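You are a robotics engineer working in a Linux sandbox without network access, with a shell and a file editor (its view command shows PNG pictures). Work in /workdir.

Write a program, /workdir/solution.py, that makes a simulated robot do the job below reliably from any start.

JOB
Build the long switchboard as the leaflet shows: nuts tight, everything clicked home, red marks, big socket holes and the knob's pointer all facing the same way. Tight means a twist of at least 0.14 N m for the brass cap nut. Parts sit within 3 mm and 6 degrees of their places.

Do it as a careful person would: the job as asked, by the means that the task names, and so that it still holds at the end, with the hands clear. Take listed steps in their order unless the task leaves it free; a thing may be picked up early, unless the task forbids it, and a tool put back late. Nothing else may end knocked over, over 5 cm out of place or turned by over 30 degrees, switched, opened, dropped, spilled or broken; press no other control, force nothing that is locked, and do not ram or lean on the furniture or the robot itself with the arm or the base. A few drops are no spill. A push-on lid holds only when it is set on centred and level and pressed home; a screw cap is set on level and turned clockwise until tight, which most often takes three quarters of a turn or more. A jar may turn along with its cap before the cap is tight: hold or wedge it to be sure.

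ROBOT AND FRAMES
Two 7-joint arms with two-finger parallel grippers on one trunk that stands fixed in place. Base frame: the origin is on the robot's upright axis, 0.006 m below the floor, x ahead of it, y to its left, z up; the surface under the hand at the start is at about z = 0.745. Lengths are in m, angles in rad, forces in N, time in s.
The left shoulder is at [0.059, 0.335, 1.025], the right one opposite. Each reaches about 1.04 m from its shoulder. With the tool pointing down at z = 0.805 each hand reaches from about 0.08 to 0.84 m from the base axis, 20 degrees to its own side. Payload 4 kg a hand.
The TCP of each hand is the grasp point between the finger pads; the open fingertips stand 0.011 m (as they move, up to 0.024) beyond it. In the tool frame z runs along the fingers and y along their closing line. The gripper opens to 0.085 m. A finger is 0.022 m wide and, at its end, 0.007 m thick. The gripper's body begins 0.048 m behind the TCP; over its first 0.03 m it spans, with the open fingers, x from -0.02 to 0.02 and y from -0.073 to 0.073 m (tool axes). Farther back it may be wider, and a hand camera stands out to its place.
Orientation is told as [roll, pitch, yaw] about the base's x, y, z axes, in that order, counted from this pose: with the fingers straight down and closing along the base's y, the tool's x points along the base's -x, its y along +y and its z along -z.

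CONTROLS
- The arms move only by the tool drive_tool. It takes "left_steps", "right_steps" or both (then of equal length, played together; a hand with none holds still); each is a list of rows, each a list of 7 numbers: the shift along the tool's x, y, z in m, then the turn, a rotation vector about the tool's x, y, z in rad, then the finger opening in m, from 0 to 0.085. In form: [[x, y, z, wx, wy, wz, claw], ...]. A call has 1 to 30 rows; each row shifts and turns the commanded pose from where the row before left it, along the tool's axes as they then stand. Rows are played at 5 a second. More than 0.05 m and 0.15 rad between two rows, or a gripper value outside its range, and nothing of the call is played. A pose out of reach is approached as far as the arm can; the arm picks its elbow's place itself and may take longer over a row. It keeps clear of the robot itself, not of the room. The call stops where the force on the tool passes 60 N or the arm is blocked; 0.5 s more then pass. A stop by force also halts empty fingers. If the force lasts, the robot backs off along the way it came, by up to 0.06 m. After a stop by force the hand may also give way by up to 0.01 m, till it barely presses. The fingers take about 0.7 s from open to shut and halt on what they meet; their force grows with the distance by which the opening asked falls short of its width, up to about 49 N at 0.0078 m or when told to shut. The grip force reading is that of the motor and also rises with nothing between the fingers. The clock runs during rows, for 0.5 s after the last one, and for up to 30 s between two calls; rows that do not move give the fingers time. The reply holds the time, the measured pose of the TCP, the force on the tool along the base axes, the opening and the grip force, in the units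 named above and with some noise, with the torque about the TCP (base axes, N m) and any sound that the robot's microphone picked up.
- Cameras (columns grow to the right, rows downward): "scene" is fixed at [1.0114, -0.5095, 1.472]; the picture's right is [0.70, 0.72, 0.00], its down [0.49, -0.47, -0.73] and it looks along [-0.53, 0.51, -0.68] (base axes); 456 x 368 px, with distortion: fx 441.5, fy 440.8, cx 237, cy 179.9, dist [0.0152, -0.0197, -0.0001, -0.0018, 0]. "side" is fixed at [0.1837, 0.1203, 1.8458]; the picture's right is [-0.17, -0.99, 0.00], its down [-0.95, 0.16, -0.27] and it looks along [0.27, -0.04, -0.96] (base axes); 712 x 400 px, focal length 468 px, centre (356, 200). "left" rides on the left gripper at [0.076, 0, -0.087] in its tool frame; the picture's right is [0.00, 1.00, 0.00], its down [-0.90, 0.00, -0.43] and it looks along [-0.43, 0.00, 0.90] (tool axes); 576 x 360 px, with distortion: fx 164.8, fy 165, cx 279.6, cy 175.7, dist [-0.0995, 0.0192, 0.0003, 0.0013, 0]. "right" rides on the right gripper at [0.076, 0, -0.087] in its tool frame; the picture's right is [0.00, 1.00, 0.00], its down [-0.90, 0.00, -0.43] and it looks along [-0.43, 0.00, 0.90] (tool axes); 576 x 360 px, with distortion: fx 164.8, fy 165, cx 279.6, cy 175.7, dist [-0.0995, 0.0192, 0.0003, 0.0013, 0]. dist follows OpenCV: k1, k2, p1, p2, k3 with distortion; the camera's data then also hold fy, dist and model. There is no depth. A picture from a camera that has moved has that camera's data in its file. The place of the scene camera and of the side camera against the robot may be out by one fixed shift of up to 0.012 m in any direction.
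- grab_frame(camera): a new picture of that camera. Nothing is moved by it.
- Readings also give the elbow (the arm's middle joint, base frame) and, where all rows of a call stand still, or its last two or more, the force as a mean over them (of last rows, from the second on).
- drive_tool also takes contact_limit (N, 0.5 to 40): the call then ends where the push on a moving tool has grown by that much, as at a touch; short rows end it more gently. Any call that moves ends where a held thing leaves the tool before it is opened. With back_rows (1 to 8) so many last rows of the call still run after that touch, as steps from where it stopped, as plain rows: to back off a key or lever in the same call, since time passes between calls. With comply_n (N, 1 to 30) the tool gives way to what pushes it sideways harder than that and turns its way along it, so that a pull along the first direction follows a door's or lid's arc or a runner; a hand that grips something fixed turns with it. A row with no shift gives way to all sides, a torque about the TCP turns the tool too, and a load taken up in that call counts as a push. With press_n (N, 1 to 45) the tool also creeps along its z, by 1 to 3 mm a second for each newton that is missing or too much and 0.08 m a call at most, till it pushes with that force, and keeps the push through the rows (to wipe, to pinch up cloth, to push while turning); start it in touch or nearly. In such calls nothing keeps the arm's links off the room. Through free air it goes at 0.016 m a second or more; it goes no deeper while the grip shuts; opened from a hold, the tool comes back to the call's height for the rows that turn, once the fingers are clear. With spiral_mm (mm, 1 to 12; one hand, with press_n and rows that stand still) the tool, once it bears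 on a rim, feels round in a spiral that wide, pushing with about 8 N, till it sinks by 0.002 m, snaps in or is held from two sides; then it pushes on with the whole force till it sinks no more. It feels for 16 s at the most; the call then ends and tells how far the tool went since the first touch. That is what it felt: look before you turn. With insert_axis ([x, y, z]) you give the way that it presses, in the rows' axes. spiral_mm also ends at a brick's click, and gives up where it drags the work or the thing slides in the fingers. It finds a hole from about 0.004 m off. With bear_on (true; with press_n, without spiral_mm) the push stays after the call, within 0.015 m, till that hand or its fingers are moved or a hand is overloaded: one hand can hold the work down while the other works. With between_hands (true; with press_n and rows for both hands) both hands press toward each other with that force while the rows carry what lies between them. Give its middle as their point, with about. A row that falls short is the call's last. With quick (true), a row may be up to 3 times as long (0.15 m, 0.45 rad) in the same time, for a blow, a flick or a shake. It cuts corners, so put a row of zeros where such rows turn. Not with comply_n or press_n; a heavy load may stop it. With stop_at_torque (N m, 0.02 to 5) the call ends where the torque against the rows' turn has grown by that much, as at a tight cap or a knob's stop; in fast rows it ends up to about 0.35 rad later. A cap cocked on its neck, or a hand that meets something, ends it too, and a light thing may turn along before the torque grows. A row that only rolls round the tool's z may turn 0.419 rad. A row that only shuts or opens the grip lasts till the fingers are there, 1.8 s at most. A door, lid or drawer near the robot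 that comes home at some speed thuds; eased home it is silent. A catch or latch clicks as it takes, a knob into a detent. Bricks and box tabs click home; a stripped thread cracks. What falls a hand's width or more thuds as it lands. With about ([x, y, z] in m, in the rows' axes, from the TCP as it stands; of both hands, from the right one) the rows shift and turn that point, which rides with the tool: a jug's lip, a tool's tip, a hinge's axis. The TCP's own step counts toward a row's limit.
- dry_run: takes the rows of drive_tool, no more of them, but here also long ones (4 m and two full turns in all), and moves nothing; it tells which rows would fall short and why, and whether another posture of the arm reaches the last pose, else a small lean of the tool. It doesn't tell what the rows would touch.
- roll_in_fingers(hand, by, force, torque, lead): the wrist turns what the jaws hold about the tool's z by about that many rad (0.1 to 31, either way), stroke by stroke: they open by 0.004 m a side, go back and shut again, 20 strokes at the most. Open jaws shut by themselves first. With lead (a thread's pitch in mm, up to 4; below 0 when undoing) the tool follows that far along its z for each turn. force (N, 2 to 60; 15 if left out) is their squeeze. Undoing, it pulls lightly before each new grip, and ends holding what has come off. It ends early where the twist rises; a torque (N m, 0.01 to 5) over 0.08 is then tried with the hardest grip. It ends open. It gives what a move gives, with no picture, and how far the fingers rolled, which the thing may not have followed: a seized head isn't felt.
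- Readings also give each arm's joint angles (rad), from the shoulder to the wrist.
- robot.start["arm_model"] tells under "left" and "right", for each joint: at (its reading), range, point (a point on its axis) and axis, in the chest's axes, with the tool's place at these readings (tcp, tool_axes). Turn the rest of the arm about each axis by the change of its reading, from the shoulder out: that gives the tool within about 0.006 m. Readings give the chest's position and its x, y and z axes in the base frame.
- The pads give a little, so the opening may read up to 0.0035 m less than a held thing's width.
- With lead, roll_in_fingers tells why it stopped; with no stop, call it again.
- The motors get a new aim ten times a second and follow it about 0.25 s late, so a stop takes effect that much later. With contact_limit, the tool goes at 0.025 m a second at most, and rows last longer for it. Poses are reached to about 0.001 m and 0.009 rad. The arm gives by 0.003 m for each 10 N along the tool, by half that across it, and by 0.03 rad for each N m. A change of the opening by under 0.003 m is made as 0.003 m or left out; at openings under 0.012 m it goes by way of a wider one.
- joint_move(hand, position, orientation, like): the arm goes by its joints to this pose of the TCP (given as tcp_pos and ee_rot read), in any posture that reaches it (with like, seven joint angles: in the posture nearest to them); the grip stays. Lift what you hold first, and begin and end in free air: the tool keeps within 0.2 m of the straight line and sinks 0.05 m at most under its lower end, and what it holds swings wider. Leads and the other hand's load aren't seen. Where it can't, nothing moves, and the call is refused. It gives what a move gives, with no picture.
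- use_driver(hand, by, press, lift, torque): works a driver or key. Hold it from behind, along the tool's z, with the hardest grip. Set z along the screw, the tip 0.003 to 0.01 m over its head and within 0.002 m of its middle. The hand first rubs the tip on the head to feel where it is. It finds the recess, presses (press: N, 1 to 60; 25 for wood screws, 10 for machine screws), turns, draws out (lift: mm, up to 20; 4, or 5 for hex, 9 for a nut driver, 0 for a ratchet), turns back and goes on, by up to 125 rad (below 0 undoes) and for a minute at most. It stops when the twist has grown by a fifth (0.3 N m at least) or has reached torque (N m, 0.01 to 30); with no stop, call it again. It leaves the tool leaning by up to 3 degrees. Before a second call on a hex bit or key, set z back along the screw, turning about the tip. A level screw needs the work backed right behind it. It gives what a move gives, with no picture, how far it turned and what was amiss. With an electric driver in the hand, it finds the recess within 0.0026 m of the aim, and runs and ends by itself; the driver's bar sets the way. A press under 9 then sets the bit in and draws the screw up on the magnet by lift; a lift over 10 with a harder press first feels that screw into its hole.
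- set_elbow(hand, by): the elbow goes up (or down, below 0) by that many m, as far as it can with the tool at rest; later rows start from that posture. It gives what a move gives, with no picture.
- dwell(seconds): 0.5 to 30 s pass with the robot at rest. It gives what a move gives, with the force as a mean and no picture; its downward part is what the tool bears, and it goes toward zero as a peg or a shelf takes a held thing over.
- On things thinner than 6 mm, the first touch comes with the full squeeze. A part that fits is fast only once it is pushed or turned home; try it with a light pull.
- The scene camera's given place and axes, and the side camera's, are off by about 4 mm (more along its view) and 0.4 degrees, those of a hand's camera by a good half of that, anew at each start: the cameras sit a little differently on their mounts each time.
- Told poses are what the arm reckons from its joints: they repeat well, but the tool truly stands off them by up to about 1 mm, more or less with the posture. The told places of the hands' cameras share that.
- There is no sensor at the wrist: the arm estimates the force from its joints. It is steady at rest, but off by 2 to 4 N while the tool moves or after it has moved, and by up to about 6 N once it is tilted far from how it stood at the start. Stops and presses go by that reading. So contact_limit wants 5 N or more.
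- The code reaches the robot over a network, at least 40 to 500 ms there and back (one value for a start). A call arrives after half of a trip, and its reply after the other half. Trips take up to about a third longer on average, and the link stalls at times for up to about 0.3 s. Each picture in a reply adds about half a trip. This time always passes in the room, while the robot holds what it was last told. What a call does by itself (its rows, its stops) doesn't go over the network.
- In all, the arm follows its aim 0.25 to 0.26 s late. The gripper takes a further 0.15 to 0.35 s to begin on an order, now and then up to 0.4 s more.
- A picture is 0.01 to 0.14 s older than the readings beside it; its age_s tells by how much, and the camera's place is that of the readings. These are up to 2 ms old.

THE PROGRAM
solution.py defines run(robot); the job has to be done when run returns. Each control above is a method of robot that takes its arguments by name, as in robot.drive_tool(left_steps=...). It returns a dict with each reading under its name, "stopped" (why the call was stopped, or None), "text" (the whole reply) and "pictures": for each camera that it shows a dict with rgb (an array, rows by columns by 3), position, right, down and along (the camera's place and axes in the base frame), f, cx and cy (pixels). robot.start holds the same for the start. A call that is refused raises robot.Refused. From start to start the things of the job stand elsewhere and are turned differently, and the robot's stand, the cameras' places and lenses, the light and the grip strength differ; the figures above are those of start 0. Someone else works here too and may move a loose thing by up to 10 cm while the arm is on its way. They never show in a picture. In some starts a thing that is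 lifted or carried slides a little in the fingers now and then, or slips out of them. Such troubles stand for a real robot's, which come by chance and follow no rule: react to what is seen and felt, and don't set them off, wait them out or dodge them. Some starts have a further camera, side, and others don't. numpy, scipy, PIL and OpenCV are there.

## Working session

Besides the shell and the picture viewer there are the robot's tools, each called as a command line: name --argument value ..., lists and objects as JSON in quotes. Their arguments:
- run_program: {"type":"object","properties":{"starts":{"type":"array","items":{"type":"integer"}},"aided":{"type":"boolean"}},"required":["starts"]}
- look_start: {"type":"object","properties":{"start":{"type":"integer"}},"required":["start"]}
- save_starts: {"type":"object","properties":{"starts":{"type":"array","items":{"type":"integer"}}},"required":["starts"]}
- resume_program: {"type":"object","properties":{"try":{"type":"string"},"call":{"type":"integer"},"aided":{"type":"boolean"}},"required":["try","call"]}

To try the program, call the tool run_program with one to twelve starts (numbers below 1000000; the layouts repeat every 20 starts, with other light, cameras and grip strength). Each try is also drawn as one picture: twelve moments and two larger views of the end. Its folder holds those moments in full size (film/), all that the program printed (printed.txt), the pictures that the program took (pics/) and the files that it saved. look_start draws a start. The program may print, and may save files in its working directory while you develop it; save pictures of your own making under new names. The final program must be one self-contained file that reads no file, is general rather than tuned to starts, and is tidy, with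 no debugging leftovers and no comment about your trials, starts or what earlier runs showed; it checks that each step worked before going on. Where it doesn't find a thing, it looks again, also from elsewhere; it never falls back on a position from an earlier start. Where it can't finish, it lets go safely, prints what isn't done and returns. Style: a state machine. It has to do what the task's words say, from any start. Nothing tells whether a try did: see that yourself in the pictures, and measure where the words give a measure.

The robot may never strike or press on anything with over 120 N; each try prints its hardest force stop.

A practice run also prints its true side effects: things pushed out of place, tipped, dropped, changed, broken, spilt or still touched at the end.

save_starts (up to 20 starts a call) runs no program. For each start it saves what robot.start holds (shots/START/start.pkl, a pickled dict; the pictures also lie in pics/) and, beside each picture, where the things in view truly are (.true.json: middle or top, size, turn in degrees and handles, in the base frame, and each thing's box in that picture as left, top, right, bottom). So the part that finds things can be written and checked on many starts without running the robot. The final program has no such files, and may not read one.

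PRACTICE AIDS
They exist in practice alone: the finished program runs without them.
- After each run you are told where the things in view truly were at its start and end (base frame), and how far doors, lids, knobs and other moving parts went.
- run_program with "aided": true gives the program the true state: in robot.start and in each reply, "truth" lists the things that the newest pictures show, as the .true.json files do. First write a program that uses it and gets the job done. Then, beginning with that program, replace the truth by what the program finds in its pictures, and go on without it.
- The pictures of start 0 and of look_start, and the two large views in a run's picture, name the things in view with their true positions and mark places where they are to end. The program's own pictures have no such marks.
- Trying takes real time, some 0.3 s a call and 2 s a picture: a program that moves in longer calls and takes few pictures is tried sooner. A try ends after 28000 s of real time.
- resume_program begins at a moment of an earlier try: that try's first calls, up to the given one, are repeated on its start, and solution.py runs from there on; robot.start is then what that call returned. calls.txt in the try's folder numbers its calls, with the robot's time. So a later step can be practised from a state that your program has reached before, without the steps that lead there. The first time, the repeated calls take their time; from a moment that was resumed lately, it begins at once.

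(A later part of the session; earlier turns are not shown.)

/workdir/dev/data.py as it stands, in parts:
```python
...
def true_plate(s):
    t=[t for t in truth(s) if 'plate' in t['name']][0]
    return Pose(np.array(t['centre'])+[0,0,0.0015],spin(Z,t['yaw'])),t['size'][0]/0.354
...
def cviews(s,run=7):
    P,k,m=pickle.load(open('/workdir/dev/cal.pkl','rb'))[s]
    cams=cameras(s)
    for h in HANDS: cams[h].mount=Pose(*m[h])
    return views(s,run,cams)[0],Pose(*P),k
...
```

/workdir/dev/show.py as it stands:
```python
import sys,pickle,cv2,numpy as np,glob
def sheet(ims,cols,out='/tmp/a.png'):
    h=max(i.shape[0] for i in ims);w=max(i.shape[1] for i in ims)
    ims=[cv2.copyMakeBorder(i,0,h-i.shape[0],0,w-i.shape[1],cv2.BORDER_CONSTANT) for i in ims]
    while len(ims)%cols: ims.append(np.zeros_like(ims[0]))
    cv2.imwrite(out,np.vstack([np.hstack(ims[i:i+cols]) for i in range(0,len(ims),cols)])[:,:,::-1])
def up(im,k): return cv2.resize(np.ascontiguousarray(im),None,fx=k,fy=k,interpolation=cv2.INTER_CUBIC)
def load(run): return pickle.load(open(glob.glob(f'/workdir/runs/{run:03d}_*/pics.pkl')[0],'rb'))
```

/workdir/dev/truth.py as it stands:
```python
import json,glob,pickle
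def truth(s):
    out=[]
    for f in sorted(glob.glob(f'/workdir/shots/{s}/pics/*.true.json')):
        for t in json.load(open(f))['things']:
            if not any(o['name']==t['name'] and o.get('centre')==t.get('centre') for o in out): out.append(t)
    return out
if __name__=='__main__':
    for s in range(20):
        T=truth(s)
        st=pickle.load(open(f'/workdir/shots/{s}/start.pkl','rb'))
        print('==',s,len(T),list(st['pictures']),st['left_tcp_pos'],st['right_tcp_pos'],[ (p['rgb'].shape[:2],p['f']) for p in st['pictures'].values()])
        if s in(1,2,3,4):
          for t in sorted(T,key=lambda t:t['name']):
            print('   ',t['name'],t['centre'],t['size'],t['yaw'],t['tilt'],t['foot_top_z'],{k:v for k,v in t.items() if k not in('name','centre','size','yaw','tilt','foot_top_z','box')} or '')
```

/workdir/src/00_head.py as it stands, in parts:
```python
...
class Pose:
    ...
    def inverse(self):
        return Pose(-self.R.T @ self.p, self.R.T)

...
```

```bash
cd /workdir && cat dev/data.py dev/calib.py dev/xlib.py dev/e4.py
```

```text
import os
os.environ.setdefault('OPENBLAS_NUM_THREADS','1')
import glob,pickle,sys,time
open('/tmp/sol_%d.py'%os.getpid(),'w').write(''.join(open(f).read() for f in sorted(glob.glob('/workdir/src/*.py'))))
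sys.path.insert(0,'/tmp'); sys.dont_write_bytecode=True
S=__import__('sol_%d'%os.getpid()); sys.modules['sol']=S
globals().update({k:v for k,v in vars(S).items() if not k.startswith('__')})
from show import sheet,up
from truth import truth
np.set_printoptions(precision=2,suppress=True,linewidth=200)
STARTS=[0,1,3,5,6,7,8,9,10,12,13,14]
def start_tool(st,h):
    return Pose(st[h+'_tcp_pos'],Rotation.from_euler('xyz',st[h+'_ee_rot']).as_matrix()@np.diag([-1.,1,-1]))
def cameras(s):
    st=pickle.load(open(f'/workdir/shots/{s}/start.pkl','rb'))
    return {h:Camera(st['pictures'][h],start_tool(st,h)) for h in HANDS}
def views(s,run=7,cams=None):
    cams=cams or cameras(s); out=[]
    for p in pickle.load(open(f'/workdir/runs/{run:03d}_start{s}/pics.pkl','rb')):
        if 'pic' in p:
            v=View(cams[p['cam']],p['pic'],p['widths'][p['cam']]); v.tag=p['tag']; v.hand=p['cam']; v.truth=p['truth']; v.poses=p['poses']; out.append(v)
    return out,cams
def true_plate(s):
    t=[t for t in truth(s) if 'plate' in t['name']][0]
    return Pose(np.array(t['centre'])+[0,0,0.0015],spin(Z,t['yaw'])),t['size'][0]/0.354
def ortho(v,pose,x0,x1,y0,y1,res,z=0,k=1,grid=10,gain=1):
    xs=np.arange(x0,x1,res);ys=np.arange(y1,y0,-res)
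    G=np.stack([*np.meshgrid(xs,ys),np.full((len(ys),len(xs)),z)],-1)*MM*k
    im=cv2.remap(v.rgb,v.project(pose(G)).astype(np.float32),None,cv2.INTER_CUBIC)
    if gain!=1: im=np.clip(im*float(gain),0,255).astype(np.uint8)
    if grid:
        for x in np.arange(np.ceil(x0/grid)*grid,x1,grid):
            cv2.putText(im,'%d'%x,(int((x-x0)/res)-10,12),0,0.38,(0,255,0),1)
            for y in np.arange(np.ceil(y0/grid)*grid,y1,grid):
                cv2.circle(im,(int(round((x-x0)/res)),int(round((y1-y)/res))),1,(0,255,0),-1)
        for y in np.arange(np.ceil(y0/grid)*grid,y1,grid): cv2.putText(im,'%d'%y,(0,int((y1-y)/res)+4),0,0.38,(0,255,0),1)
    return im
def cviews(s,run=7):
    P,k,m=pickle.load(open('/workdir/dev/cal.pkl','rb'))[s]
    cams=cameras(s)
    for h in HANDS: cams[h].mount=Pose(*m[h])
    return views(s,run,cams)[0],Pose(*P),k
def mosaic(V,pose,x0,x1,y0,y1,res,z,k,grid=20,pw=30):
    xs=np.arange(x0,x1,res);ys=np.arange(y1,y0,-res)
    G=pose(np.stack([*np.meshgrid(xs,ys),np.full((len(ys),len(xs)),z)],-1)*MM*k); acc=0;ws=1e-30
    for v in V:
        px=v.project(G); w=(sample(v.clear,px)*unit(v.eye.p-G)[...,2]**pw)[...,None]
        acc=acc+w*sample(v.rgb,px); ws=ws+w
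    im=(acc/ws).astype(np.uint8)
    for x in np.arange(np.ceil(x0/grid)*grid,x1,grid):
        cv2.putText(im,'%d'%x,(int((x-x0)/res)-12,12),0,0.33,(0,255,0),1)
        for y in np.arange(np.ceil(y0/grid)*grid,y1,grid): cv2.circle(im,(int(round((x-x0)/res)),int(round((y1-y)/res))),1,(0,255,0),-1)
    for y in np.arange(np.ceil(y0/grid)*grid,y1,grid): cv2.putText(im,'%d'%y,(0,int((y1-y)/res)+4),0,0.38,(0,255,0),1)
    return im
from data import *
CUT=np.array([(-135,16.6,32.6),(-112.5,15.2,22),(-90,12.2,34.7),(-67.5,12.2,34.7),(-33.75,31.8,34.8),(0,12.2,34.7),(22.5,12.2,34.7),(56.25,31.8,34.8),(90,12.2,34.7),(123.75,36.7,29.9)])
def parts(CUT=CUT,size=(354,76.6),hole=(163,5.1)):
    return [rectangle_outline(np.zeros(3),size,3,corner=8,pitch=4)]+[rectangle_outline(X*u,(w,h),3,True,pitch=3) for u,w,h in CUT]+[circle_outline(X*hole[0]*s,hole[1],3,True) for s in(-1,1)]
def calib(V,cams,P,k,O):
    for it,reaches in enumerate(((7,7,4,4),(2,1.5,1.5))):
        def place(v,i):
            def f(x):
                Q=P.nudged(x[:6]); Q=Pose(Q.p,Q.R*(k+x[6]))
                return (v.tool@v.camera.mount.nudged(x[7+6*i:13+6*i])).inverse@Q
            return f
        sights=[Sight(v,O,BLUE,place(v,HANDS.index(v.hand))) for v in V if v.shows(v.project(P(O.points))).mean()>0.2]
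        F=fit_outlines(sights,[.01,.01,.01,.001,.001,.02,.03]+([.003]*3+[.005]*3)*2,reaches)
        x=F.unknowns; P=P.nudged(x[:6]); k+=x[6]
        for i,h in enumerate(HANDS): cams[h].mount=cams[h].mount.nudged(x[7+6*i:13+6*i])
        for v in V: v.__dict__.pop('clear',None)
    return P,k,F,[s.view for s in sights]
if __name__=='__main__':
    Os=parts(); O=sum(Os[1:],Os[0]); out={}; acc=[[] for o in Os]
    for s in STARTS:
        V,cams=views(s); P0,k0=true_plate(s); t=time.time()
        P,k,F,used=calib(V,cams,P0,k0,O)
        print(s,(P.p-P0.p)*1e3,'k %.4f %.4f'%(k,k0),F.matched,'%.2f %.2f'%(F.share,F.error),[np.r_[(c.mount.p-CAMERA_ON_TOOL)*1e3,np.degrees(turn_vector(c.mount.R@c.told_mount.R.T))] for c in cams.values()],'%.1f'%(time.time()-t))
        out[s]=((P.p,P.R),k,{h:(c.mount.p,c.mount.R) for h,c in cams.items()})
        ee=[]
        for v in used:
            si=Sight(v,O,BLUE,lambda x:v.eye.inverse@Pose(P.p,P.R*k).nudged(x))
            f=fit_outlines([si],[.001]*3+[.002]*3,(2,1.5)); ee.append(np.r_[f.unknowns[:3]*1e3,np.degrees(f.unknowns[3:]),f.error,f.share])
            for j,o in enumerate(Os):
                si.outline=o; pts,found,n,_=si.match(f.unknowns,1.5)
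                if len(pts)==0 or v.tag=='high': continue
                Q=P.nudged(f.unknowns).inverse@v.eye; r=v.camera.rays(found)@Q.R.T; q=(Q.p-r*Q.p[2]/r[:,2:])/k
                idx=[np.argmin(np.abs(o.points-p).sum(1)) for p in pts]; ow=o.outward[idx]
                acc[j].append(np.c_[ow[:,:2],np.sum((q-pts)*ow,1)*1e3,np.full(len(ow),k)])
        (0 and '     per view',np.sqrt(np.mean(np.array(ee)**2,0)))
    pickle.dump(out,open('cal.pkl','wb'))
    for a in acc:
        a=np.vstack(a); print([ '%.2f(%d)'%(np.median(a[m,2]),m.sum()) if m.any() else '-' for m in (a[:,0]>.8,a[:,0]<-.8,a[:,1]>.8,a[:,1]<-.8)])
import numpy as np, pickle, time, os, sys
from scipy.spatial.transform import Rotation as Rot
R0=np.diag([-1.,1.,-1.])
CAM=np.array([0.076,0,-0.087])
def rv(v): return Rot.from_rotvec(v).as_matrix()
def rpy(r,p,y): return Rot.from_euler('xyz',[r,p,y]).as_matrix()@R0
class X:
    def __init__(s,robot):
        s.r=robot; s.last=robot.start; s.pics=[]; s.cmd={}; s.grip={'left':0.085,'right':0.085}
    def pose(s,h):
        return np.array(s.last[h+'_tcp_pos']),rpy(*s.last[h+'_ee_rot'])
    def upd(s,r):
        s.last={**s.last,**r}; return r
    def rows(s,p0,Ra,p1,Rb,g,step=0.04,ang=0.14):
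        w=Rot.from_matrix(Ra.T@Rb).as_rotvec()
        n=int(max(1,np.ceil(np.linalg.norm(p1-p0)/step),np.ceil(np.linalg.norm(w)/ang)))
        out=[];R=Ra
        for i in range(n):
            out.append([*map(float,R.T@(p1-p0)/n),*map(float,w/n),g]); R=R@rv(w/n)
        return out
    def move(s,h,p,R=None,g=None,step=0.04,**kw):
        p0,Ra=s.cmd.get(h) or s.pose(h)
        if R is None:R=Ra
        if g is not None: s.grip[h]=g
        rows=s.rows(p0,Ra,np.array(p,float),R,s.grip[h],step)
        for i in range(0,len(rows),30):
            r=s.upd(s.r.drive_tool(**{h+'_steps':rows[i:i+30]},**kw))
            if r['stopped']: log('STOP',r['stopped']); break
        p1,R1=s.pose(h)
        s.cmd[h]=None if r['stopped'] else (np.array(p,float),R)
        e=np.linalg.norm(p1-p)
        if e>0.003: log('short',h,np.round(p,3),brief(r,h))
        return r
    def snap(s,c,tag=''):
        r=s.r.grab_frame(camera=c)
        pic=r['pictures'][c]
        s.pics.append(dict(tag=tag,cam=c,pic=pic,truth=r.get('truth'),poses={h:s.pose(h) for h in('left','right')},widths={h:s.last[h+'_grip_width'] for h in('left','right')}))
        return r
    def save(s,n='pics.pkl'):
        pickle.dump(s.pics,open(n,'wb'))
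class Kin:
    def __init__(s,start,h):
        m=start['arm_model'][h]
        s.at=np.array(m['at']); s.rng=np.array(m['range']); s.pt=np.array(m['point']); s.ax=np.array(m['axis'])
        s.ax/=np.linalg.norm(s.ax,axis=1)[:,None]
        s.tcp=np.array(m['tcp']); s.R=np.array(m['tool_axes']).T; s.chest=np.array(start['chest position'])
    def fk(s,q):
        Rs=Rot.from_rotvec(s.ax*(q-s.at)[:,None]).as_matrix()
        R=np.eye(3);t=s.chest.copy();P=[];A=[]
        for i in range(7):
            P.append(R@s.pt[i]+t);A.append(R@s.ax[i])
            t=t+R@(s.pt[i]-Rs[i]@s.pt[i]);R=R@Rs[i]
        return R@s.tcp+t,R@s.R,np.array(P),np.array(A)
    def ik(s,p,R,q0,n=60,q3=0.):
        q=np.array(q0,float)
        for i in range(n):
            pp,RR,P,A=s.fk(q)
            e=np.r_[p-pp,0.3*Rot.from_matrix(R@RR.T).as_rotvec(),0.1*(q3-q[2])]
            if np.abs(e).max()<1e-4: return q
            J=np.vstack([np.cross(A,pp-P).T,0.3*A.T,[0,0,.1,0,0,0,0]])
            d=np.linalg.solve(J.T@J+1e-4*np.eye(7),J.T@e)
            q+=d*min(1,0.4/np.abs(d).max())
        return None
def jm(x,h,p,R,q3s=(0,.3,-.3,.6,-.6,1,-1)):
    k=Kin(x.r.start,h); p=np.array(p,float)
    for q3 in q3s:
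        q=k.ik(p,R,[0,.5,0,1.5,0,1.2,0],q3=q3)
        if q is None: continue
        q=(q+np.pi)%(2*np.pi)-np.pi
        if (q>k.rng[:,0]+.15).all() and (q<k.rng[:,1]-.15).all(): break
    else: print('no ik'); q=None
    e=Rot.from_matrix(R@R0).as_euler('xyz')
    kw={} if q is None else dict(like=[float(v) for v in q])
    try:
        r=x.upd(x.r.joint_move(hand=h,position=[float(v) for v in p],orientation=[float(v) for v in e],**kw))
        log('jm',h,np.round(p,3),None if q is None else np.round(q,2),r[h+'_joint angles'],r[h+'_tcp_pos'],r['stopped'],r['time_s'])
        x.cmd[h]=None
        return True
    except x.r.Refused as e:
        log('refused',h,np.round(p,3),e); return False
def log(*a):
    print(*a,file=open('log.txt','a'))
def brief(r,h):
    std={'text','pictures','truth','chest position','chest axes'}
    o='left' if h=='right' else 'right'
    return {k:v for k,v in r.items() if k not in std and not k.startswith(o) and 'joint' not in k and 'elbow' not in k}

def tip(w): return 0.0108+np.sqrt(0.0571**2-(w/2-0.005)**2)-0.043
def Rx(d): return Rot.from_euler('x',d,degrees=True).as_matrix()
def Ry(d): return Rot.from_euler('y',d,degrees=True).as_matrix()
def Rz(d): return Rot.from_euler('z',d,degrees=True).as_matrix()
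def grip(x,h,g):
    x.grip[h]=g
    return x.upd(x.r.drive_tool(**{h+'_steps':[[0,0,0,0,0,0,g]]*2}))
def yaw_of(x,h):
    p,R=x.pose(h); q=x.last[h+'_joint angles']
    y=np.degrees(np.arctan2(-R[0,1],R[1,1]))
    est=180-(1 if h=='left' else -1)*np.degrees(q[6])+np.degrees(np.arctan2(p[1]-(0.335 if h=='left' else -0.335),p[0]-0.06))
    return y+360*np.round((est-y)/360)
def both(x,T,g=None,quick=False):
    """T: hand->(p,yaw deg, tiltR)"""
    st={h:(*x.pose(h),yaw_of(x,h)) for h in T}; n=1; k=2 if quick else 1
    W={}
    for h,(p,y,Rt) in T.items():
        p0,Ra,y0=st[h]
        W[h]=(Rot.from_matrix((Rz(y0)@R0).T@Ra).as_rotvec(),Rot.from_matrix(Rt).as_rotvec())
        n=max(n,np.linalg.norm(p-p0)/0.048/k,(abs(np.radians(y-y0))+np.linalg.norm(W[h][1]-W[h][0]))/0.145/k)
    n=int(np.ceil(n)); rows={}
    for h,(p,y,Rt) in T.items():
        p0,Ra,y0=st[h]; rows[h]=[]
        if g is not None: x.grip[h]=g
        for i in range(1,n+1):
            t=i/n; Rb=Rz(y0+(y-y0)*t)@R0@rv(W[h][0]*(1-t)+W[h][1]*t)
            rows[h].append([*map(float,Ra.T@(p-p0)/n),*map(float,Rot.from_matrix(Ra.T@Rb).as_rotvec()),x.grip[h]]); Ra=Rb
    for i in range(0,n,30):
        r=x.upd(x.r.drive_tool(**{h+'_steps':rows[h][i:i+30] for h in T},**({'quick':True} if quick else {})))
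        if r['stopped']: log('STOP',r['stopped']); break
    for h,(p,y,Rt) in T.items():
        p1,R1=x.pose(h)
        log(h,n,r['time_s'],'err',np.round((p1-p)*1000,1),np.round(np.degrees(Rot.from_matrix(R1@(Rz(y)@R0@Rt).T).as_rotvec()),1),r[h+'_joint angles'])
def run(robot):
    x=X(robot); I=np.eye(3); log('t0',time.time())
    try:
        T0=robot.start['truth']
        pl=[t for t in T0 if 'plate' in t['name']][0]
        a=pl['yaw']; B=Rz(a); c=np.array(pl['centre'])-[0,0,0.0155]; a+=90
        def at(u,v,z,yaw,Rt=I):
            R=Rz(yaw+a)@R0@Rt
            return (c+B@[u,v,z]-R@CAM,yaw+a,Rt)
        for h in('left','right'):
            log(h,yaw_of(x,h))
        for h,sg in(('left',-1),('right',1)):
            r=x.upd(robot.set_elbow(hand=h,by=0.1)); log('elbow',r['time_s'],robot.start[h+'_joint angles'],r[h+'_joint angles'])
        both(x,{'left':at(-0.25,0.05,0.30,180),'right':at(0.25,0.05,0.30,180)},quick=True)
        x.snap('left','high');x.snap('right','high')
        both(x,{'left':at(-0.53,0.0,0.22,270),'right':at(0.03,0.0,0.22,90)},quick=True)
        for i in range(9):
            v=(-0.02,0.12)[i%2]
            both(x,{'left':at(-0.53+i*0.0625,v,0.17,270),'right':at(0.03+i*0.0625,v,0.17,90)})
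            x.snap('left','scan');x.snap('right','scan')
        for h,sg,y0 in(('left',-1,270),('right',1,90)):
            if h=='right':
                both(x,{'left':at(-0.35,0,0.25,90),'right':at(0.1,0.03,0.2,90)})
            both(x,{h:at(sg*0.1,0.02,0.2,y0)},g=0.055); grip(x,h,0.055); x.snap(h,'cal')
            both(x,{h:at(sg*0.1,0.08,0.2,180,Rx(sg*30))},g=0.025,quick=True); x.snap(h,'cal')
            both(x,{h:at(-sg*0.06,0.02,0.2,360-y0)},g=0.085,quick=True); x.snap(h,'cal')
        log('t1',time.time())
    finally:
        x.pics.append(dict(tag='start',start={k:v for k,v in robot.start.items() if k!='pictures'}))
        x.save()
```

View /workdir/start0/pics/000_side.png

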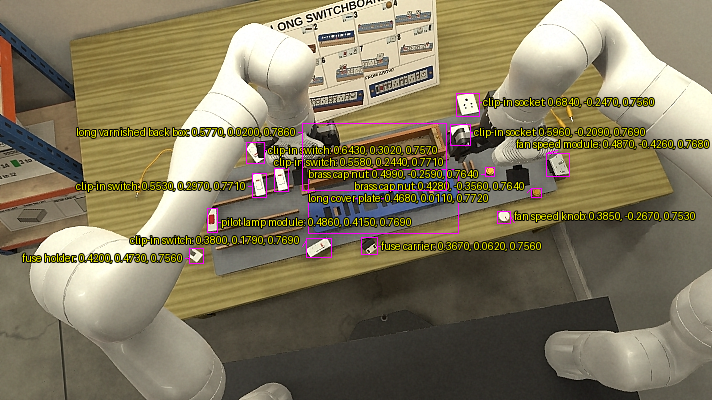

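View /workdir/start0/pics/000_scene.png

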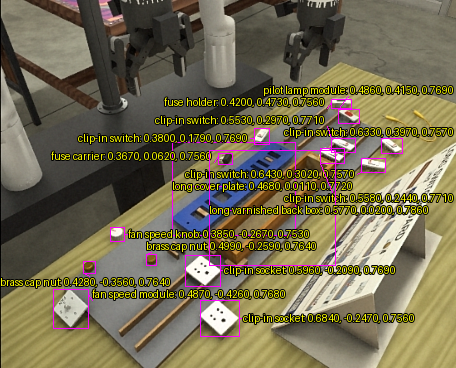

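```bash
cd /workdir && cat dev/truth.py dev/show.py; ls shots/2 shots/2/pics; python -c "
import json
for t in json.load(open('shots/2/pics/000_scene.true.json')) if isinstance(json.load(open('shots/2/pics/000_scene.true.json')),list) else json.load(open('shots/2/pics/000_scene.true.json')).items(): print(t)
" | cut -c1-400; python -c "
import pickle
s=pickle.load(open('/workdir/shots/2/start.pkl','rb'))
print(s['arm_model'])
"
```

```text
import json,glob,pickle
def truth(s):
    out=[]
    for f in sorted(glob.glob(f'/workdir/shots/{s}/pics/*.true.json')):
        for t in json.load(open(f))['things']:
            if not any(o['name']==t['name'] and o.get('centre')==t.get('centre') for o in out): out.append(t)
    return out
if __name__=='__main__':
    for s in range(20):
        T=truth(s)
        st=pickle.load(open(f'/workdir/shots/{s}/start.pkl','rb'))
        print('==',s,len(T),list(st['pictures']),st['left_tcp_pos'],st['right_tcp_pos'],[ (p['rgb'].shape[:2],p['f']) for p in st['pictures'].values()])
        if s in(1,2,3,4):
          for t in sorted(T,key=lambda t:t['name']):
            print('   ',t['name'],t['centre'],t['size'],t['yaw'],t['tilt'],t['foot_top_z'],{k:v for k,v in t.items() if k not in('name','centre','size','yaw','tilt','foot_top_z','box')} or '')
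import sys,pickle,cv2,numpy as np,glob
def sheet(ims,cols,out='/tmp/a.png'):
    h=max(i.shape[0] for i in ims);w=max(i.shape[1] for i in ims)
    ims=[cv2.copyMakeBorder(i,0,h-i.shape[0],0,w-i.shape[1],cv2.BORDER_CONSTANT) for i in ims]
    while len(ims)%cols: ims.append(np.zeros_like(ims[0]))
    cv2.imwrite(out,np.vstack([np.hstack(ims[i:i+cols]) for i in range(0,len(ims),cols)])[:,:,::-1])
def up(im,k): return cv2.resize(np.ascontiguousarray(im),None,fx=k,fy=k,interpolation=cv2.INTER_CUBIC)
def load(run): return pickle.load(open(glob.glob(f'/workdir/runs/{run:03d}_*/pics.pkl')[0],'rb'))
shots/2:
pics
start.pkl

shots/2/pics:
000_left.json
000_left.png
000_left.true.json
000_right.json
000_right.png
000_right.true.json
000_scene.json
000_scene.png
000_scene.true.json
000_side.json
000_side.png
000_side.true.json
('time_s', 0.0)
('things', [{'name': 'long cover plate', 'centre': [0.442, -0.035, 0.77], 'size': [0.359, 0.078, 0.003], 'yaw': -86.0, 'tilt': 0, 'foot_top_z': [0.768, 0.771], 'box': [183, 132, 265, 217]}, {'name': 'brass cap nut', 'centre': [0.669, -0.278, 0.749], 'size': [0.019, 0.019, 0.014], 'yaw': 149.0, 'tilt': 0, 'foot_top_z': [0.742, 0.756], 'box': [234, 270, 241, 279]}, {'name': 'brass cap nut', 'centre'
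{'left': {'at': [0.037, 0.23492, -0.46443, 1.50029, 0.10542, 1.43082, 2.63632], 'range': [[-3.05433, 3.05433], [-2.19911, 2.19911], [-3.05433, 3.05433], [0.03491, 2.53073], [-3.05433, 3.05433], [-2.04204, 2.04204], [-3.05433, 3.05433]], 'point': [[0.06, 0.33, -0.1284], [0.0602, 0.3354, 0.0], [0.1094, 0.3399, 0.2046], [0.1553, 0.3325, 0.4099], [0.333, 0.2271, 0.3815], [0.4247, 0.1761, 0.3668], [0.4247, 0.1759, 0.1993]], 'axis': [[0.0, 0.0, -1.0], [0.037, 0.9993, 0.0], [0.2326, -0.0086, 0.9725], [0.4684, 0.8774, -0.1043], [0.8666, -0.4792, -0.1391], [0.4839, 0.8751, 0.0], [0.0003, -0.0002, -1.0]], 'slides': [False, False, False, False, False, False, False], 'tcp': [0.4247, 0.1759, 0.0573], 'tool_axes': [[-1.0, -0.0003, -0.0003], [-0.0003, 1.0, -0.0002], [0.0003, -0.0002, -1.0]]}, 'right': {'at': [-0.54507, 0.30369, -1.16152, 1.54846, 0.28047, 1.47323, 2.51467], 'range': [[-3.05433, 3.05433], [-2.19911, 2.19911], [-3.05433, 3.05433], [0.03491, 2.53073], [-3.05433, 3.05433], [-2.04204, 2.04204], [-3.05433, 3.05433]], 'point': [[0.06, -0.33, -0.1284], [0.0572, -0.3346, 0.0], [0.1077, -0.3727, 0.2008], [0.158, -0.4002, 0.4033], [0.3226, -0.2735, 0.3846], [0.4078, -0.2115, 0.3743], [0.4078, -0.2115, 0.2068]], 'axis': [[0.0, 0.0, 1.0], [0.5185, 0.8551, 0.0], [-0.2557, 0.155, -0.9542], [-0.5422, 0.7942, 0.2743], [-0.8059, -0.5839, 0.0977], [-0.5868, 0.8097, -0.0011], [-0.0005, 0.0011, 1.0]], 'slides': [False, False, False, False, False, False, False], 'tcp': [0.4079, -0.2116, 0.0648], 'tool_axes': [[-1.0, -0.0002, -0.0005], [-0.0002, 1.0, -0.0011], [0.0005, -0.0011, -1.0]]}}
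```

```bash
cd /workdir/dev && cat > /tmp/t.py <<'E'
from data import *
V,P,k=cviews(3)
print([(i,v.tag,v.hand) for i,v in enumerate(V)])
sheet([V[i].rgb for i in (0,1,8,9,10,11)],2)
E
PYTHONPATH=. python /tmp/t.py
```

```text
Traceback (most recent call last):
  File "/tmp/t.py", line 1, in <module>
    from data import *
  File "/workdir/dev/data.py", line 6, in <module>
    S=__import__('sol_%d'%os.getpid()); sys.modules['sol']=S
  File "/tmp/sol_1722.py", line 6, in <module>
    import cv2
ModuleNotFoundError: No module named 'cv2'
```

View /tmp/a.png

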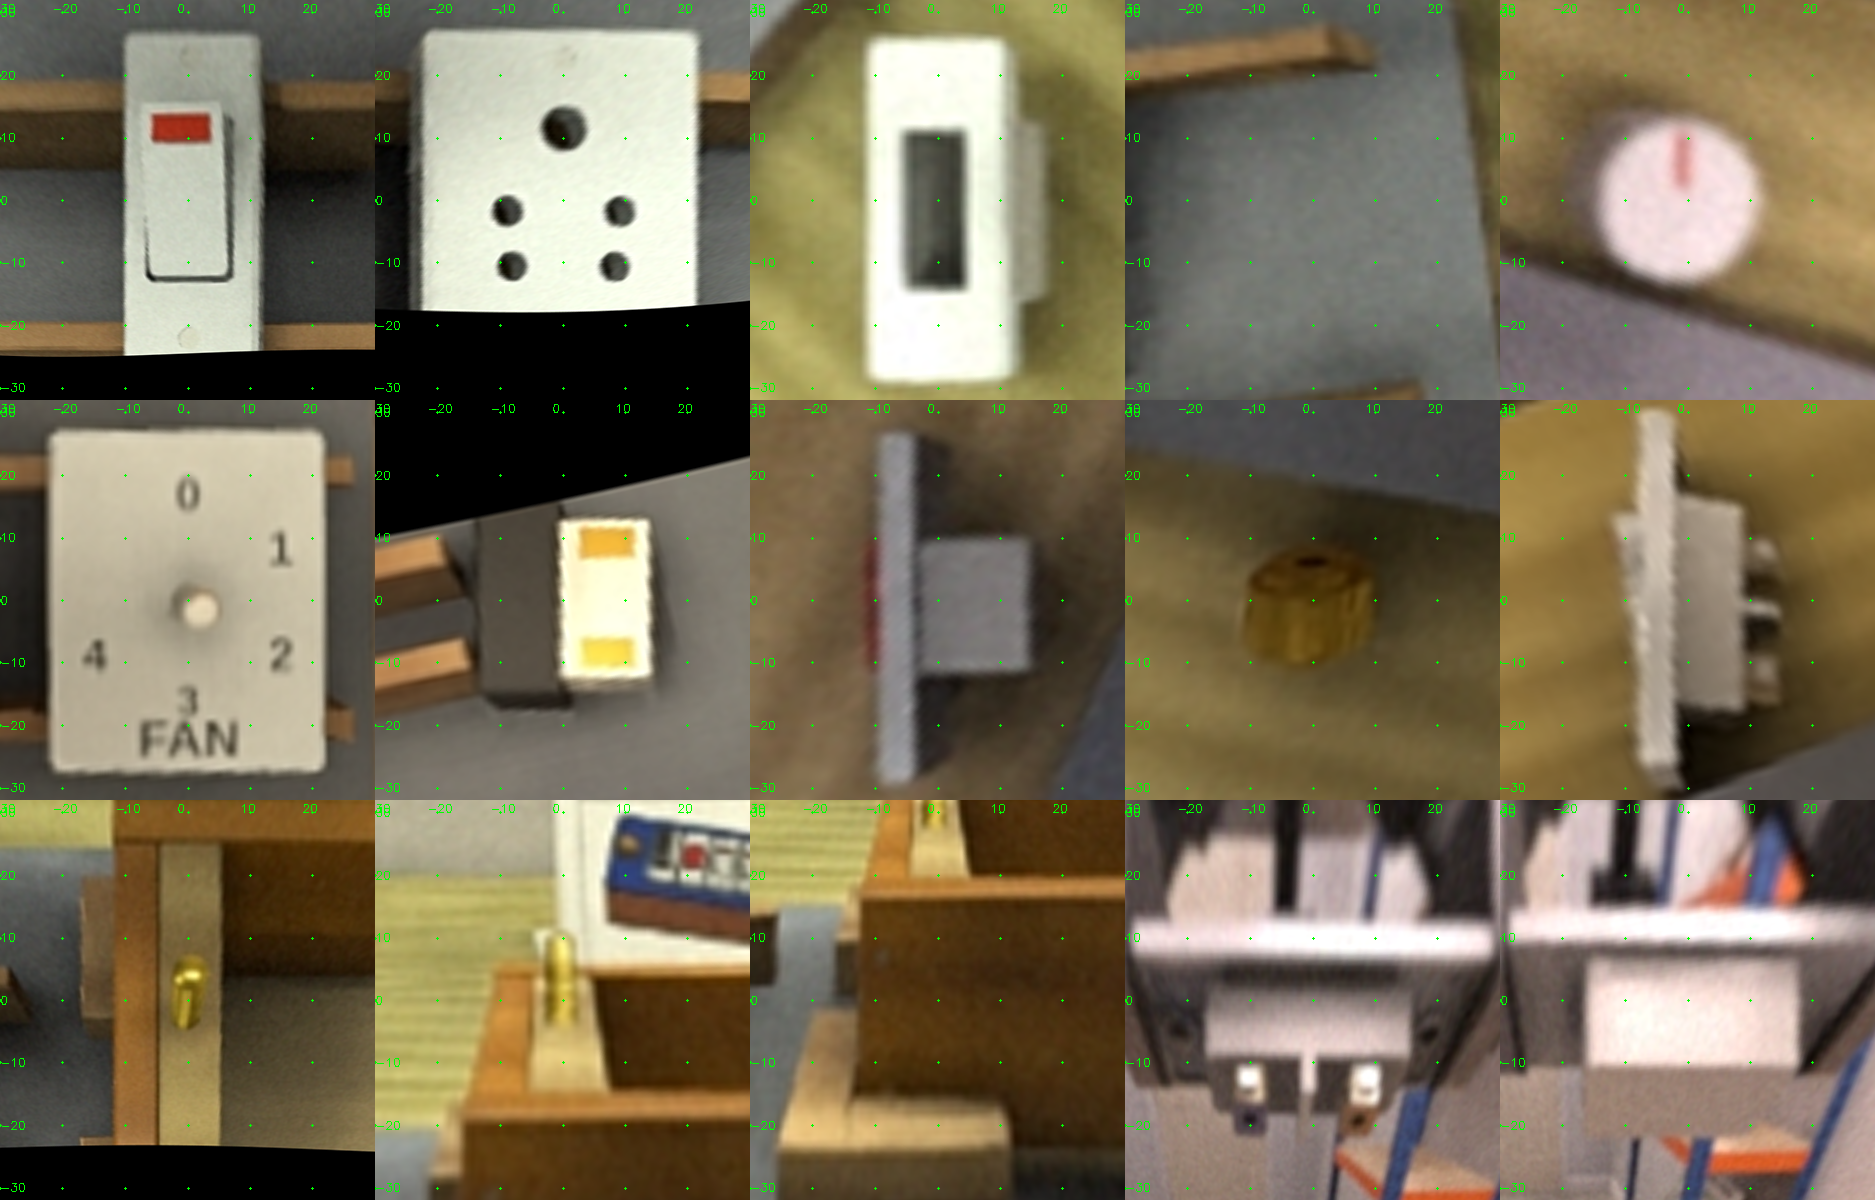

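```bash
cd /workdir/dev && echo $PYTHONPATH; python - <<'E'
from data import *
V,P,k=cviews(3)
print([(i,v.tag,v.hand[0]) for i,v in enumerate(V)])
sheet([V[i].rgb for i in (0,1,8,9,14,5)],2)
E
```

```text
[(0, 'high', 'l'), (1, 'high', 'r'), (2, 'scan', 'l'), (3, 'scan', 'r'), (4, 'scan', 'l'), (5, 'scan', 'r'), (6, 'scan', 'l'), (7, 'scan', 'r'), (8, 'scan', 'l'), (9, 'scan', 'r'), (10, 'scan', 'l'), (11, 'scan', 'r'), (12, 'scan', 'l'), (13, 'scan', 'r'), (14, 'scan', 'l'), (15, 'scan', 'r'), (16, 'scan', 'l'), (17, 'scan', 'r'), (18, 'scan', 'l'), (19, 'scan', 'r'), (20, 'cal', 'l'), (21, 'cal', 'l'), (22, 'cal', 'l'), (23, 'cal', 'r'), (24, 'cal', 'r'), (25, 'cal', 'r')]
```

View /tmp/a.png

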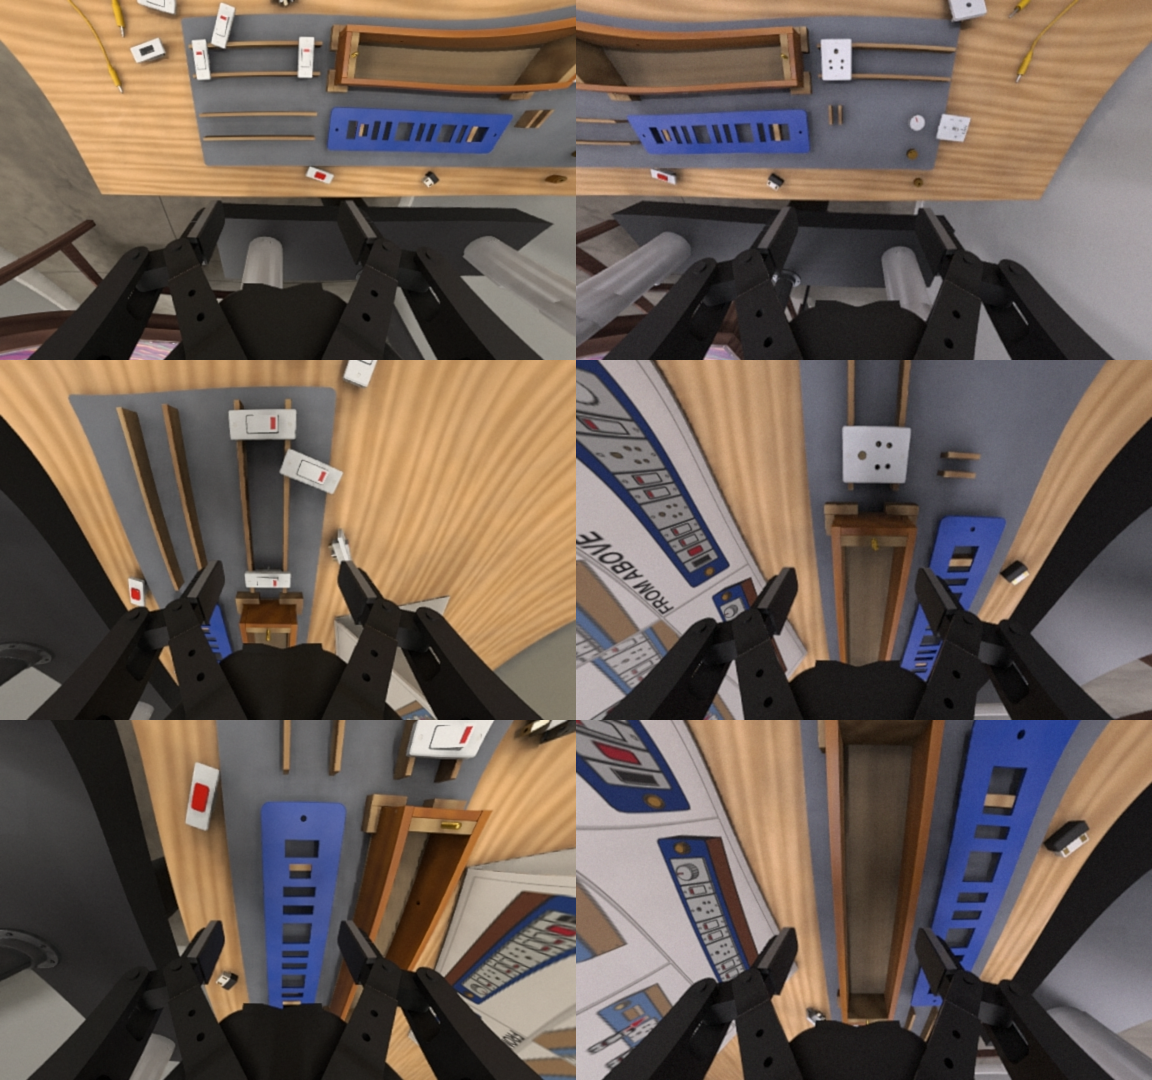

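```bash
cd /workdir/dev && python - <<'E'
from data import *
for s in range(20):
    P,k=true_plate(s)
    out=[]
    for sy in (1,-1):
        sh=np.array([0.06,0.335*sy,1.025])
        out.append(' '.join('%.2f'%np.linalg.norm(P(np.array([u,110,60])*MM*k)+Z*0.3095-sh) for u in(-163,-90,-34,0,22,56,90,163)))
    far=[]
    for t in truth(s):
        c=np.array(t['centre'])
        d=min(np.linalg.norm(c+Z*0.33-[0.06,0.335*sy,1.025]) for sy in(1,-1))
        if (d>0.69 or d<0.28) and not any(w in t['name'] for w in('leaf','box','link','cable')): far.append('%s %.2f'%(t['name'][-7:],d))
    print(s,P.p,'L',out[0],' R',out[1],far)
E
```

```text
0 [0.47 0.01 0.77] L 0.54 0.57 0.60 0.62 0.63 0.65 0.67 0.72  R 0.73 0.69 0.66 0.64 0.63 0.61 0.60 0.58 []
1 [0.44 0.04 0.77] L 0.50 0.53 0.56 0.57 0.59 0.61 0.63 0.68  R 0.73 0.68 0.65 0.63 0.62 0.60 0.59 0.56 [' module 0.27']
2 [ 0.44 -0.04  0.77] L 0.53 0.57 0.60 0.62 0.64 0.66 0.68 0.74  R 0.68 0.64 0.61 0.59 0.58 0.57 0.56 0.54 []
3 [0.39 0.05 0.77] L 0.46 0.49 0.52 0.53 0.54 0.56 0.58 0.63  R 0.70 0.65 0.62 0.60 0.58 0.56 0.55 0.51 ['cap nut 0.25', ' module 0.27']
4 [0.46 0.02 0.77] L 0.55 0.57 0.59 0.61 0.62 0.63 0.65 0.69  R 0.73 0.68 0.64 0.62 0.61 0.59 0.57 0.54 []
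5 [0.47 0.07 0.78] L 0.53 0.55 0.57 0.58 0.59 0.61 0.63 0.67  R 0.77 0.72 0.68 0.66 0.65 0.63 0.62 0.58 []
6 [0.48 0.08 0.77] L 0.56 0.57 0.59 0.60 0.61 0.62 0.64 0.67  R 0.79 0.73 0.70 0.67 0.66 0.64 0.62 0.58 []
7 [0.52 0.   0.77] L 0.58 0.61 0.64 0.66 0.67 0.69 0.71 0.76  R 0.76 0.72 0.69 0.67 0.67 0.65 0.64 0.62 [' socket 0.69']
8 [ 0.61 -0.01  0.76] L 0.67 0.70 0.73 0.75 0.76 0.78 0.80 0.84  R 0.82 0.78 0.76 0.75 0.74 0.73 0.72 0.71 [' socket 0.70', ' socket 0.79', ' switch 0.71', ' switch 0.70', ' switch 0.71', ' module 0.71']
9 [0.37 0.1  0.76] L 0.43 0.45 0.47 0.49 0.50 0.52 0.54 0.59  R 0.74 0.69 0.65 0.62 0.61 0.59 0.57 0.53 [' holder 0.24', ' module 0.22']
10 [0.61 0.01 0.76] L 0.67 0.70 0.72 0.74 0.75 0.77 0.79 0.83  R 0.82 0.79 0.76 0.75 0.74 0.73 0.72 0.71 [' socket 0.69', ' socket 0.78', ' switch 0.71', ' switch 0.73', ' module 0.70', ' module 0.70']
11 [0.58 0.08 0.77] L 0.63 0.65 0.67 0.68 0.69 0.71 0.72 0.76  R 0.85 0.81 0.78 0.76 0.75 0.74 0.72 0.70 ['cap nut 0.72', ' switch 0.70']
12 [0.45 0.07 0.78] L 0.52 0.54 0.56 0.58 0.59 0.60 0.62 0.66  R 0.76 0.71 0.67 0.65 0.63 0.62 0.60 0.56 []
13 [ 0.47 -0.12  0.78] L 0.63 0.66 0.68 0.70 0.71 0.73 0.75 0.80  R 0.65 0.61 0.58 0.57 0.56 0.54 0.53 0.51 []
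14 [0.36 0.07 0.76] L 0.42 0.44 0.47 0.49 0.50 0.52 0.54 0.59  R 0.70 0.65 0.61 0.59 0.57 0.55 0.53 0.50 ['cap nut 0.26', ' switch 0.18']
15 [ 0.48 -0.04  0.76] L 0.60 0.62 0.65 0.67 0.68 0.70 0.72 0.77  R 0.71 0.67 0.63 0.62 0.60 0.59 0.57 0.55 []
16 [ 0.39 -0.01  0.77] L 0.50 0.53 0.56 0.58 0.59 0.61 0.63 0.68  R 0.66 0.61 0.57 0.55 0.54 0.52 0.51 0.48 ['cap nut 0.27']
17 [ 0.47 -0.1   0.77] L 0.61 0.64 0.67 0.69 0.70 0.72 0.74 0.79  R 0.66 0.62 0.59 0.57 0.56 0.55 0.54 0.52 []
18 [ 0.37 -0.02  0.77] L 0.47 0.51 0.54 0.56 0.57 0.59 0.62 0.67  R 0.63 0.59 0.55 0.53 0.52 0.50 0.49 0.46 []
19 [ 0.48 -0.03  0.77] L 0.57 0.60 0.63 0.65 0.66 0.69 0.71 0.76  R 0.71 0.67 0.64 0.62 0.61 0.60 0.59 0.57 []
```

```bash
cd /workdir/dev && python - <<'E'
from data import *
for s in range(20):
    P,k=true_plate(s)
    for t in truth(s):
        if 'leaf' in t['name'] or 'card' in t['name']:
            print(s,t['name'],P.inverse(np.array(t['centre']))*1000,t['size'],round(t['yaw']-np.degrees(np.arctan2(P.R[1,0],P.R[0,0]))),t['tilt'])
print({t['name'] for t in truth(3)})
ims=[]
for s in range(20):
    st=pickle.load(open(f'/workdir/shots/{s}/start.pkl','rb'))
    print(s,st['left_tcp_pos'],st['right_tcp_pos'],st['left_ee_rot'],st['right_ee_rot'],st['left_joint angles'][6],st['right_joint angles'][6],list(st['pictures']))
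    if s in (1,8,13,14): ims+=[st['pictures'][c]['rgb'] for c in('left','right','scene')]
sheet(ims,3)
E
```

```text
14 switchboard leaflet [-110.63  324.51  107.5 ] [0.429, 0.197, 0.271] -1 0
{'clip-in socket', 'clip-in switch', 'fuse carrier', 'fan speed knob', 'fan speed module', 'pilot lamp module', 'fuse holder', 'brass cap nut', 'long varnished back box', 'long cover plate'}
0 [0.5161, 0.1722, 1.0233] [0.4365, -0.1447, 1.0944] [-0.002, 0.0, 0.002] [0.0, 0.0, 0.0] 2.525 2.485 ['scene', 'right', 'left', 'side']
1 [0.5102, 0.1864, 1.0097] [0.5202, -0.1589, 1.0351] [0.0, 0.0, 0.0] [0.0, 0.0, -0.002] 2.473 2.522 ['scene', 'right', 'left', 'side']
2 [0.4248, 0.1759, 1.0821] [0.4079, -0.2116, 1.0895] [0.0, 0.0, 0.0] [-0.002, 0.0, 0.0] 2.635 2.515 ['scene', 'right', 'left', 'side']
3 [0.5044, 0.3571, 1.0815] [0.4412, -0.1302, 1.0584] [0.002, 0.0, 0.0] [0.0, 0.0, 0.0] -2.74 2.431 ['scene', 'right', 'left', 'side']
4 [0.4293, 0.1639, 1.0812] [0.4272, -0.1697, 1.0779] [0.0, 0.002, -0.002] [0.002, 0.0, 0.0] 2.539 2.477 ['scene', 'right', 'left', 'side']
5 [0.4124, 0.203, 1.084] [0.4311, -0.1589, 1.0865] [0.0, 0.0, -0.004] [0.0, 0.0, -0.002] 2.662 2.52 ['scene', 'right', 'left', 'side']
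6 [0.49, 0.3242, 1.0422] [0.4529, -0.0777, 1.0594] [0.0, -0.002, 0.0] [0.0, 0.0, -0.002] 2.55 2.457 ['scene', 'right', 'left', 'side']
7 [0.5014, 0.2096, 1.0437] [0.4284, -0.1675, 1.0983] [0.0, 0.0, 0.0] [0.0, -0.002, 0.0] 2.595 2.546 ['scene', 'right', 'left', 'side']
8 [0.5044, 0.2016, 1.0321] [0.4123, -0.6449, 1.0042] [0.0, 0.0, 0.0] [-0.002, -0.002, -0.002] 2.478 -2.37 ['scene', 'right', 'left', 'side']
9 [0.4029, 0.3644, 1.092] [0.452, -0.0845, 1.1057] [0.0, 0.0, -0.002] [0.0, 0.0, 0.0] 2.667 2.473 ['scene', 'right', 'left', 'side']
10 [0.303, 0.5787, 1.0911] [0.5033, -0.2038, 1.0257] [-0.002, 0.0, 0.002] [0.0, 0.0, 0.0] -2.344 2.429 ['scene', 'right', 'left', 'side']
11 [0.4773, 0.2581, 1.0494] [0.4431, -0.1232, 1.0839] [0.002, 0.002, -0.004] [0.0, -0.002, 0.0] 2.667 2.482 ['scene', 'right', 'left', 'side']
12 [0.4651, 0.2814, 1.0127] [0.4465, -0.1111, 1.0672] [0.0, 0.0, 0.0] [0.0, 0.0, 0.0] 2.206 2.459 ['scene', 'right', 'left', 'side']
13 [0.4321, 0.1571, 1.0552] [0.4362, -0.3243, 1.1181] [0.0, 0.0, 0.0] [0.002, 0.0, 0.0] 2.525 2.697 ['scene', 'right', 'left', 'side']
14 [0.5183, 0.3532, 1.0263] [0.4546, -0.07, 1.0493] [0.0, -0.002, 0.0] [0.0, 0.0, 0.0] -2.62 2.459 ['scene', 'right', 'left', 'side']
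15 [0.5264, 0.1332, 1.0273] [0.4602, -0.29, 1.0352] [-0.002, -0.002, -0.002] [0.002, -0.002, -0.002] 2.468 2.374 ['scene', 'right', 'left', 'side']
16 [0.5068, 0.1955, 1.0114] [0.4127, -0.2028, 1.1157] [0.0, 0.0, 0.0] [0.002, -0.002, 0.0] 2.56 2.55 ['scene', 'right', 'left', 'side']
17 [0.4394, 0.1367, 1.0499] [0.4748, -0.2662, 1.0638] [0.0, 0.0, 0.002] [0.002, -0.001, -0.001] 2.452 2.506 ['scene', 'right', 'left', 'side']
18 [0.4325, 0.1558, 1.0649] [0.4668, -0.2767, 1.1003] [0.0, 0.0, 0.0] [0.0, 0.0, -0.002] 2.52 2.606 ['scene', 'right', 'left', 'side']
19 [0.4821, 0.2509, 1.0775] [0.4285, -0.1678, 1.0589] [0.0, -0.002, 0.002] [0.0, 0.0, 0.0] 2.44 2.534 ['scene', 'right', 'left', 'side']
```

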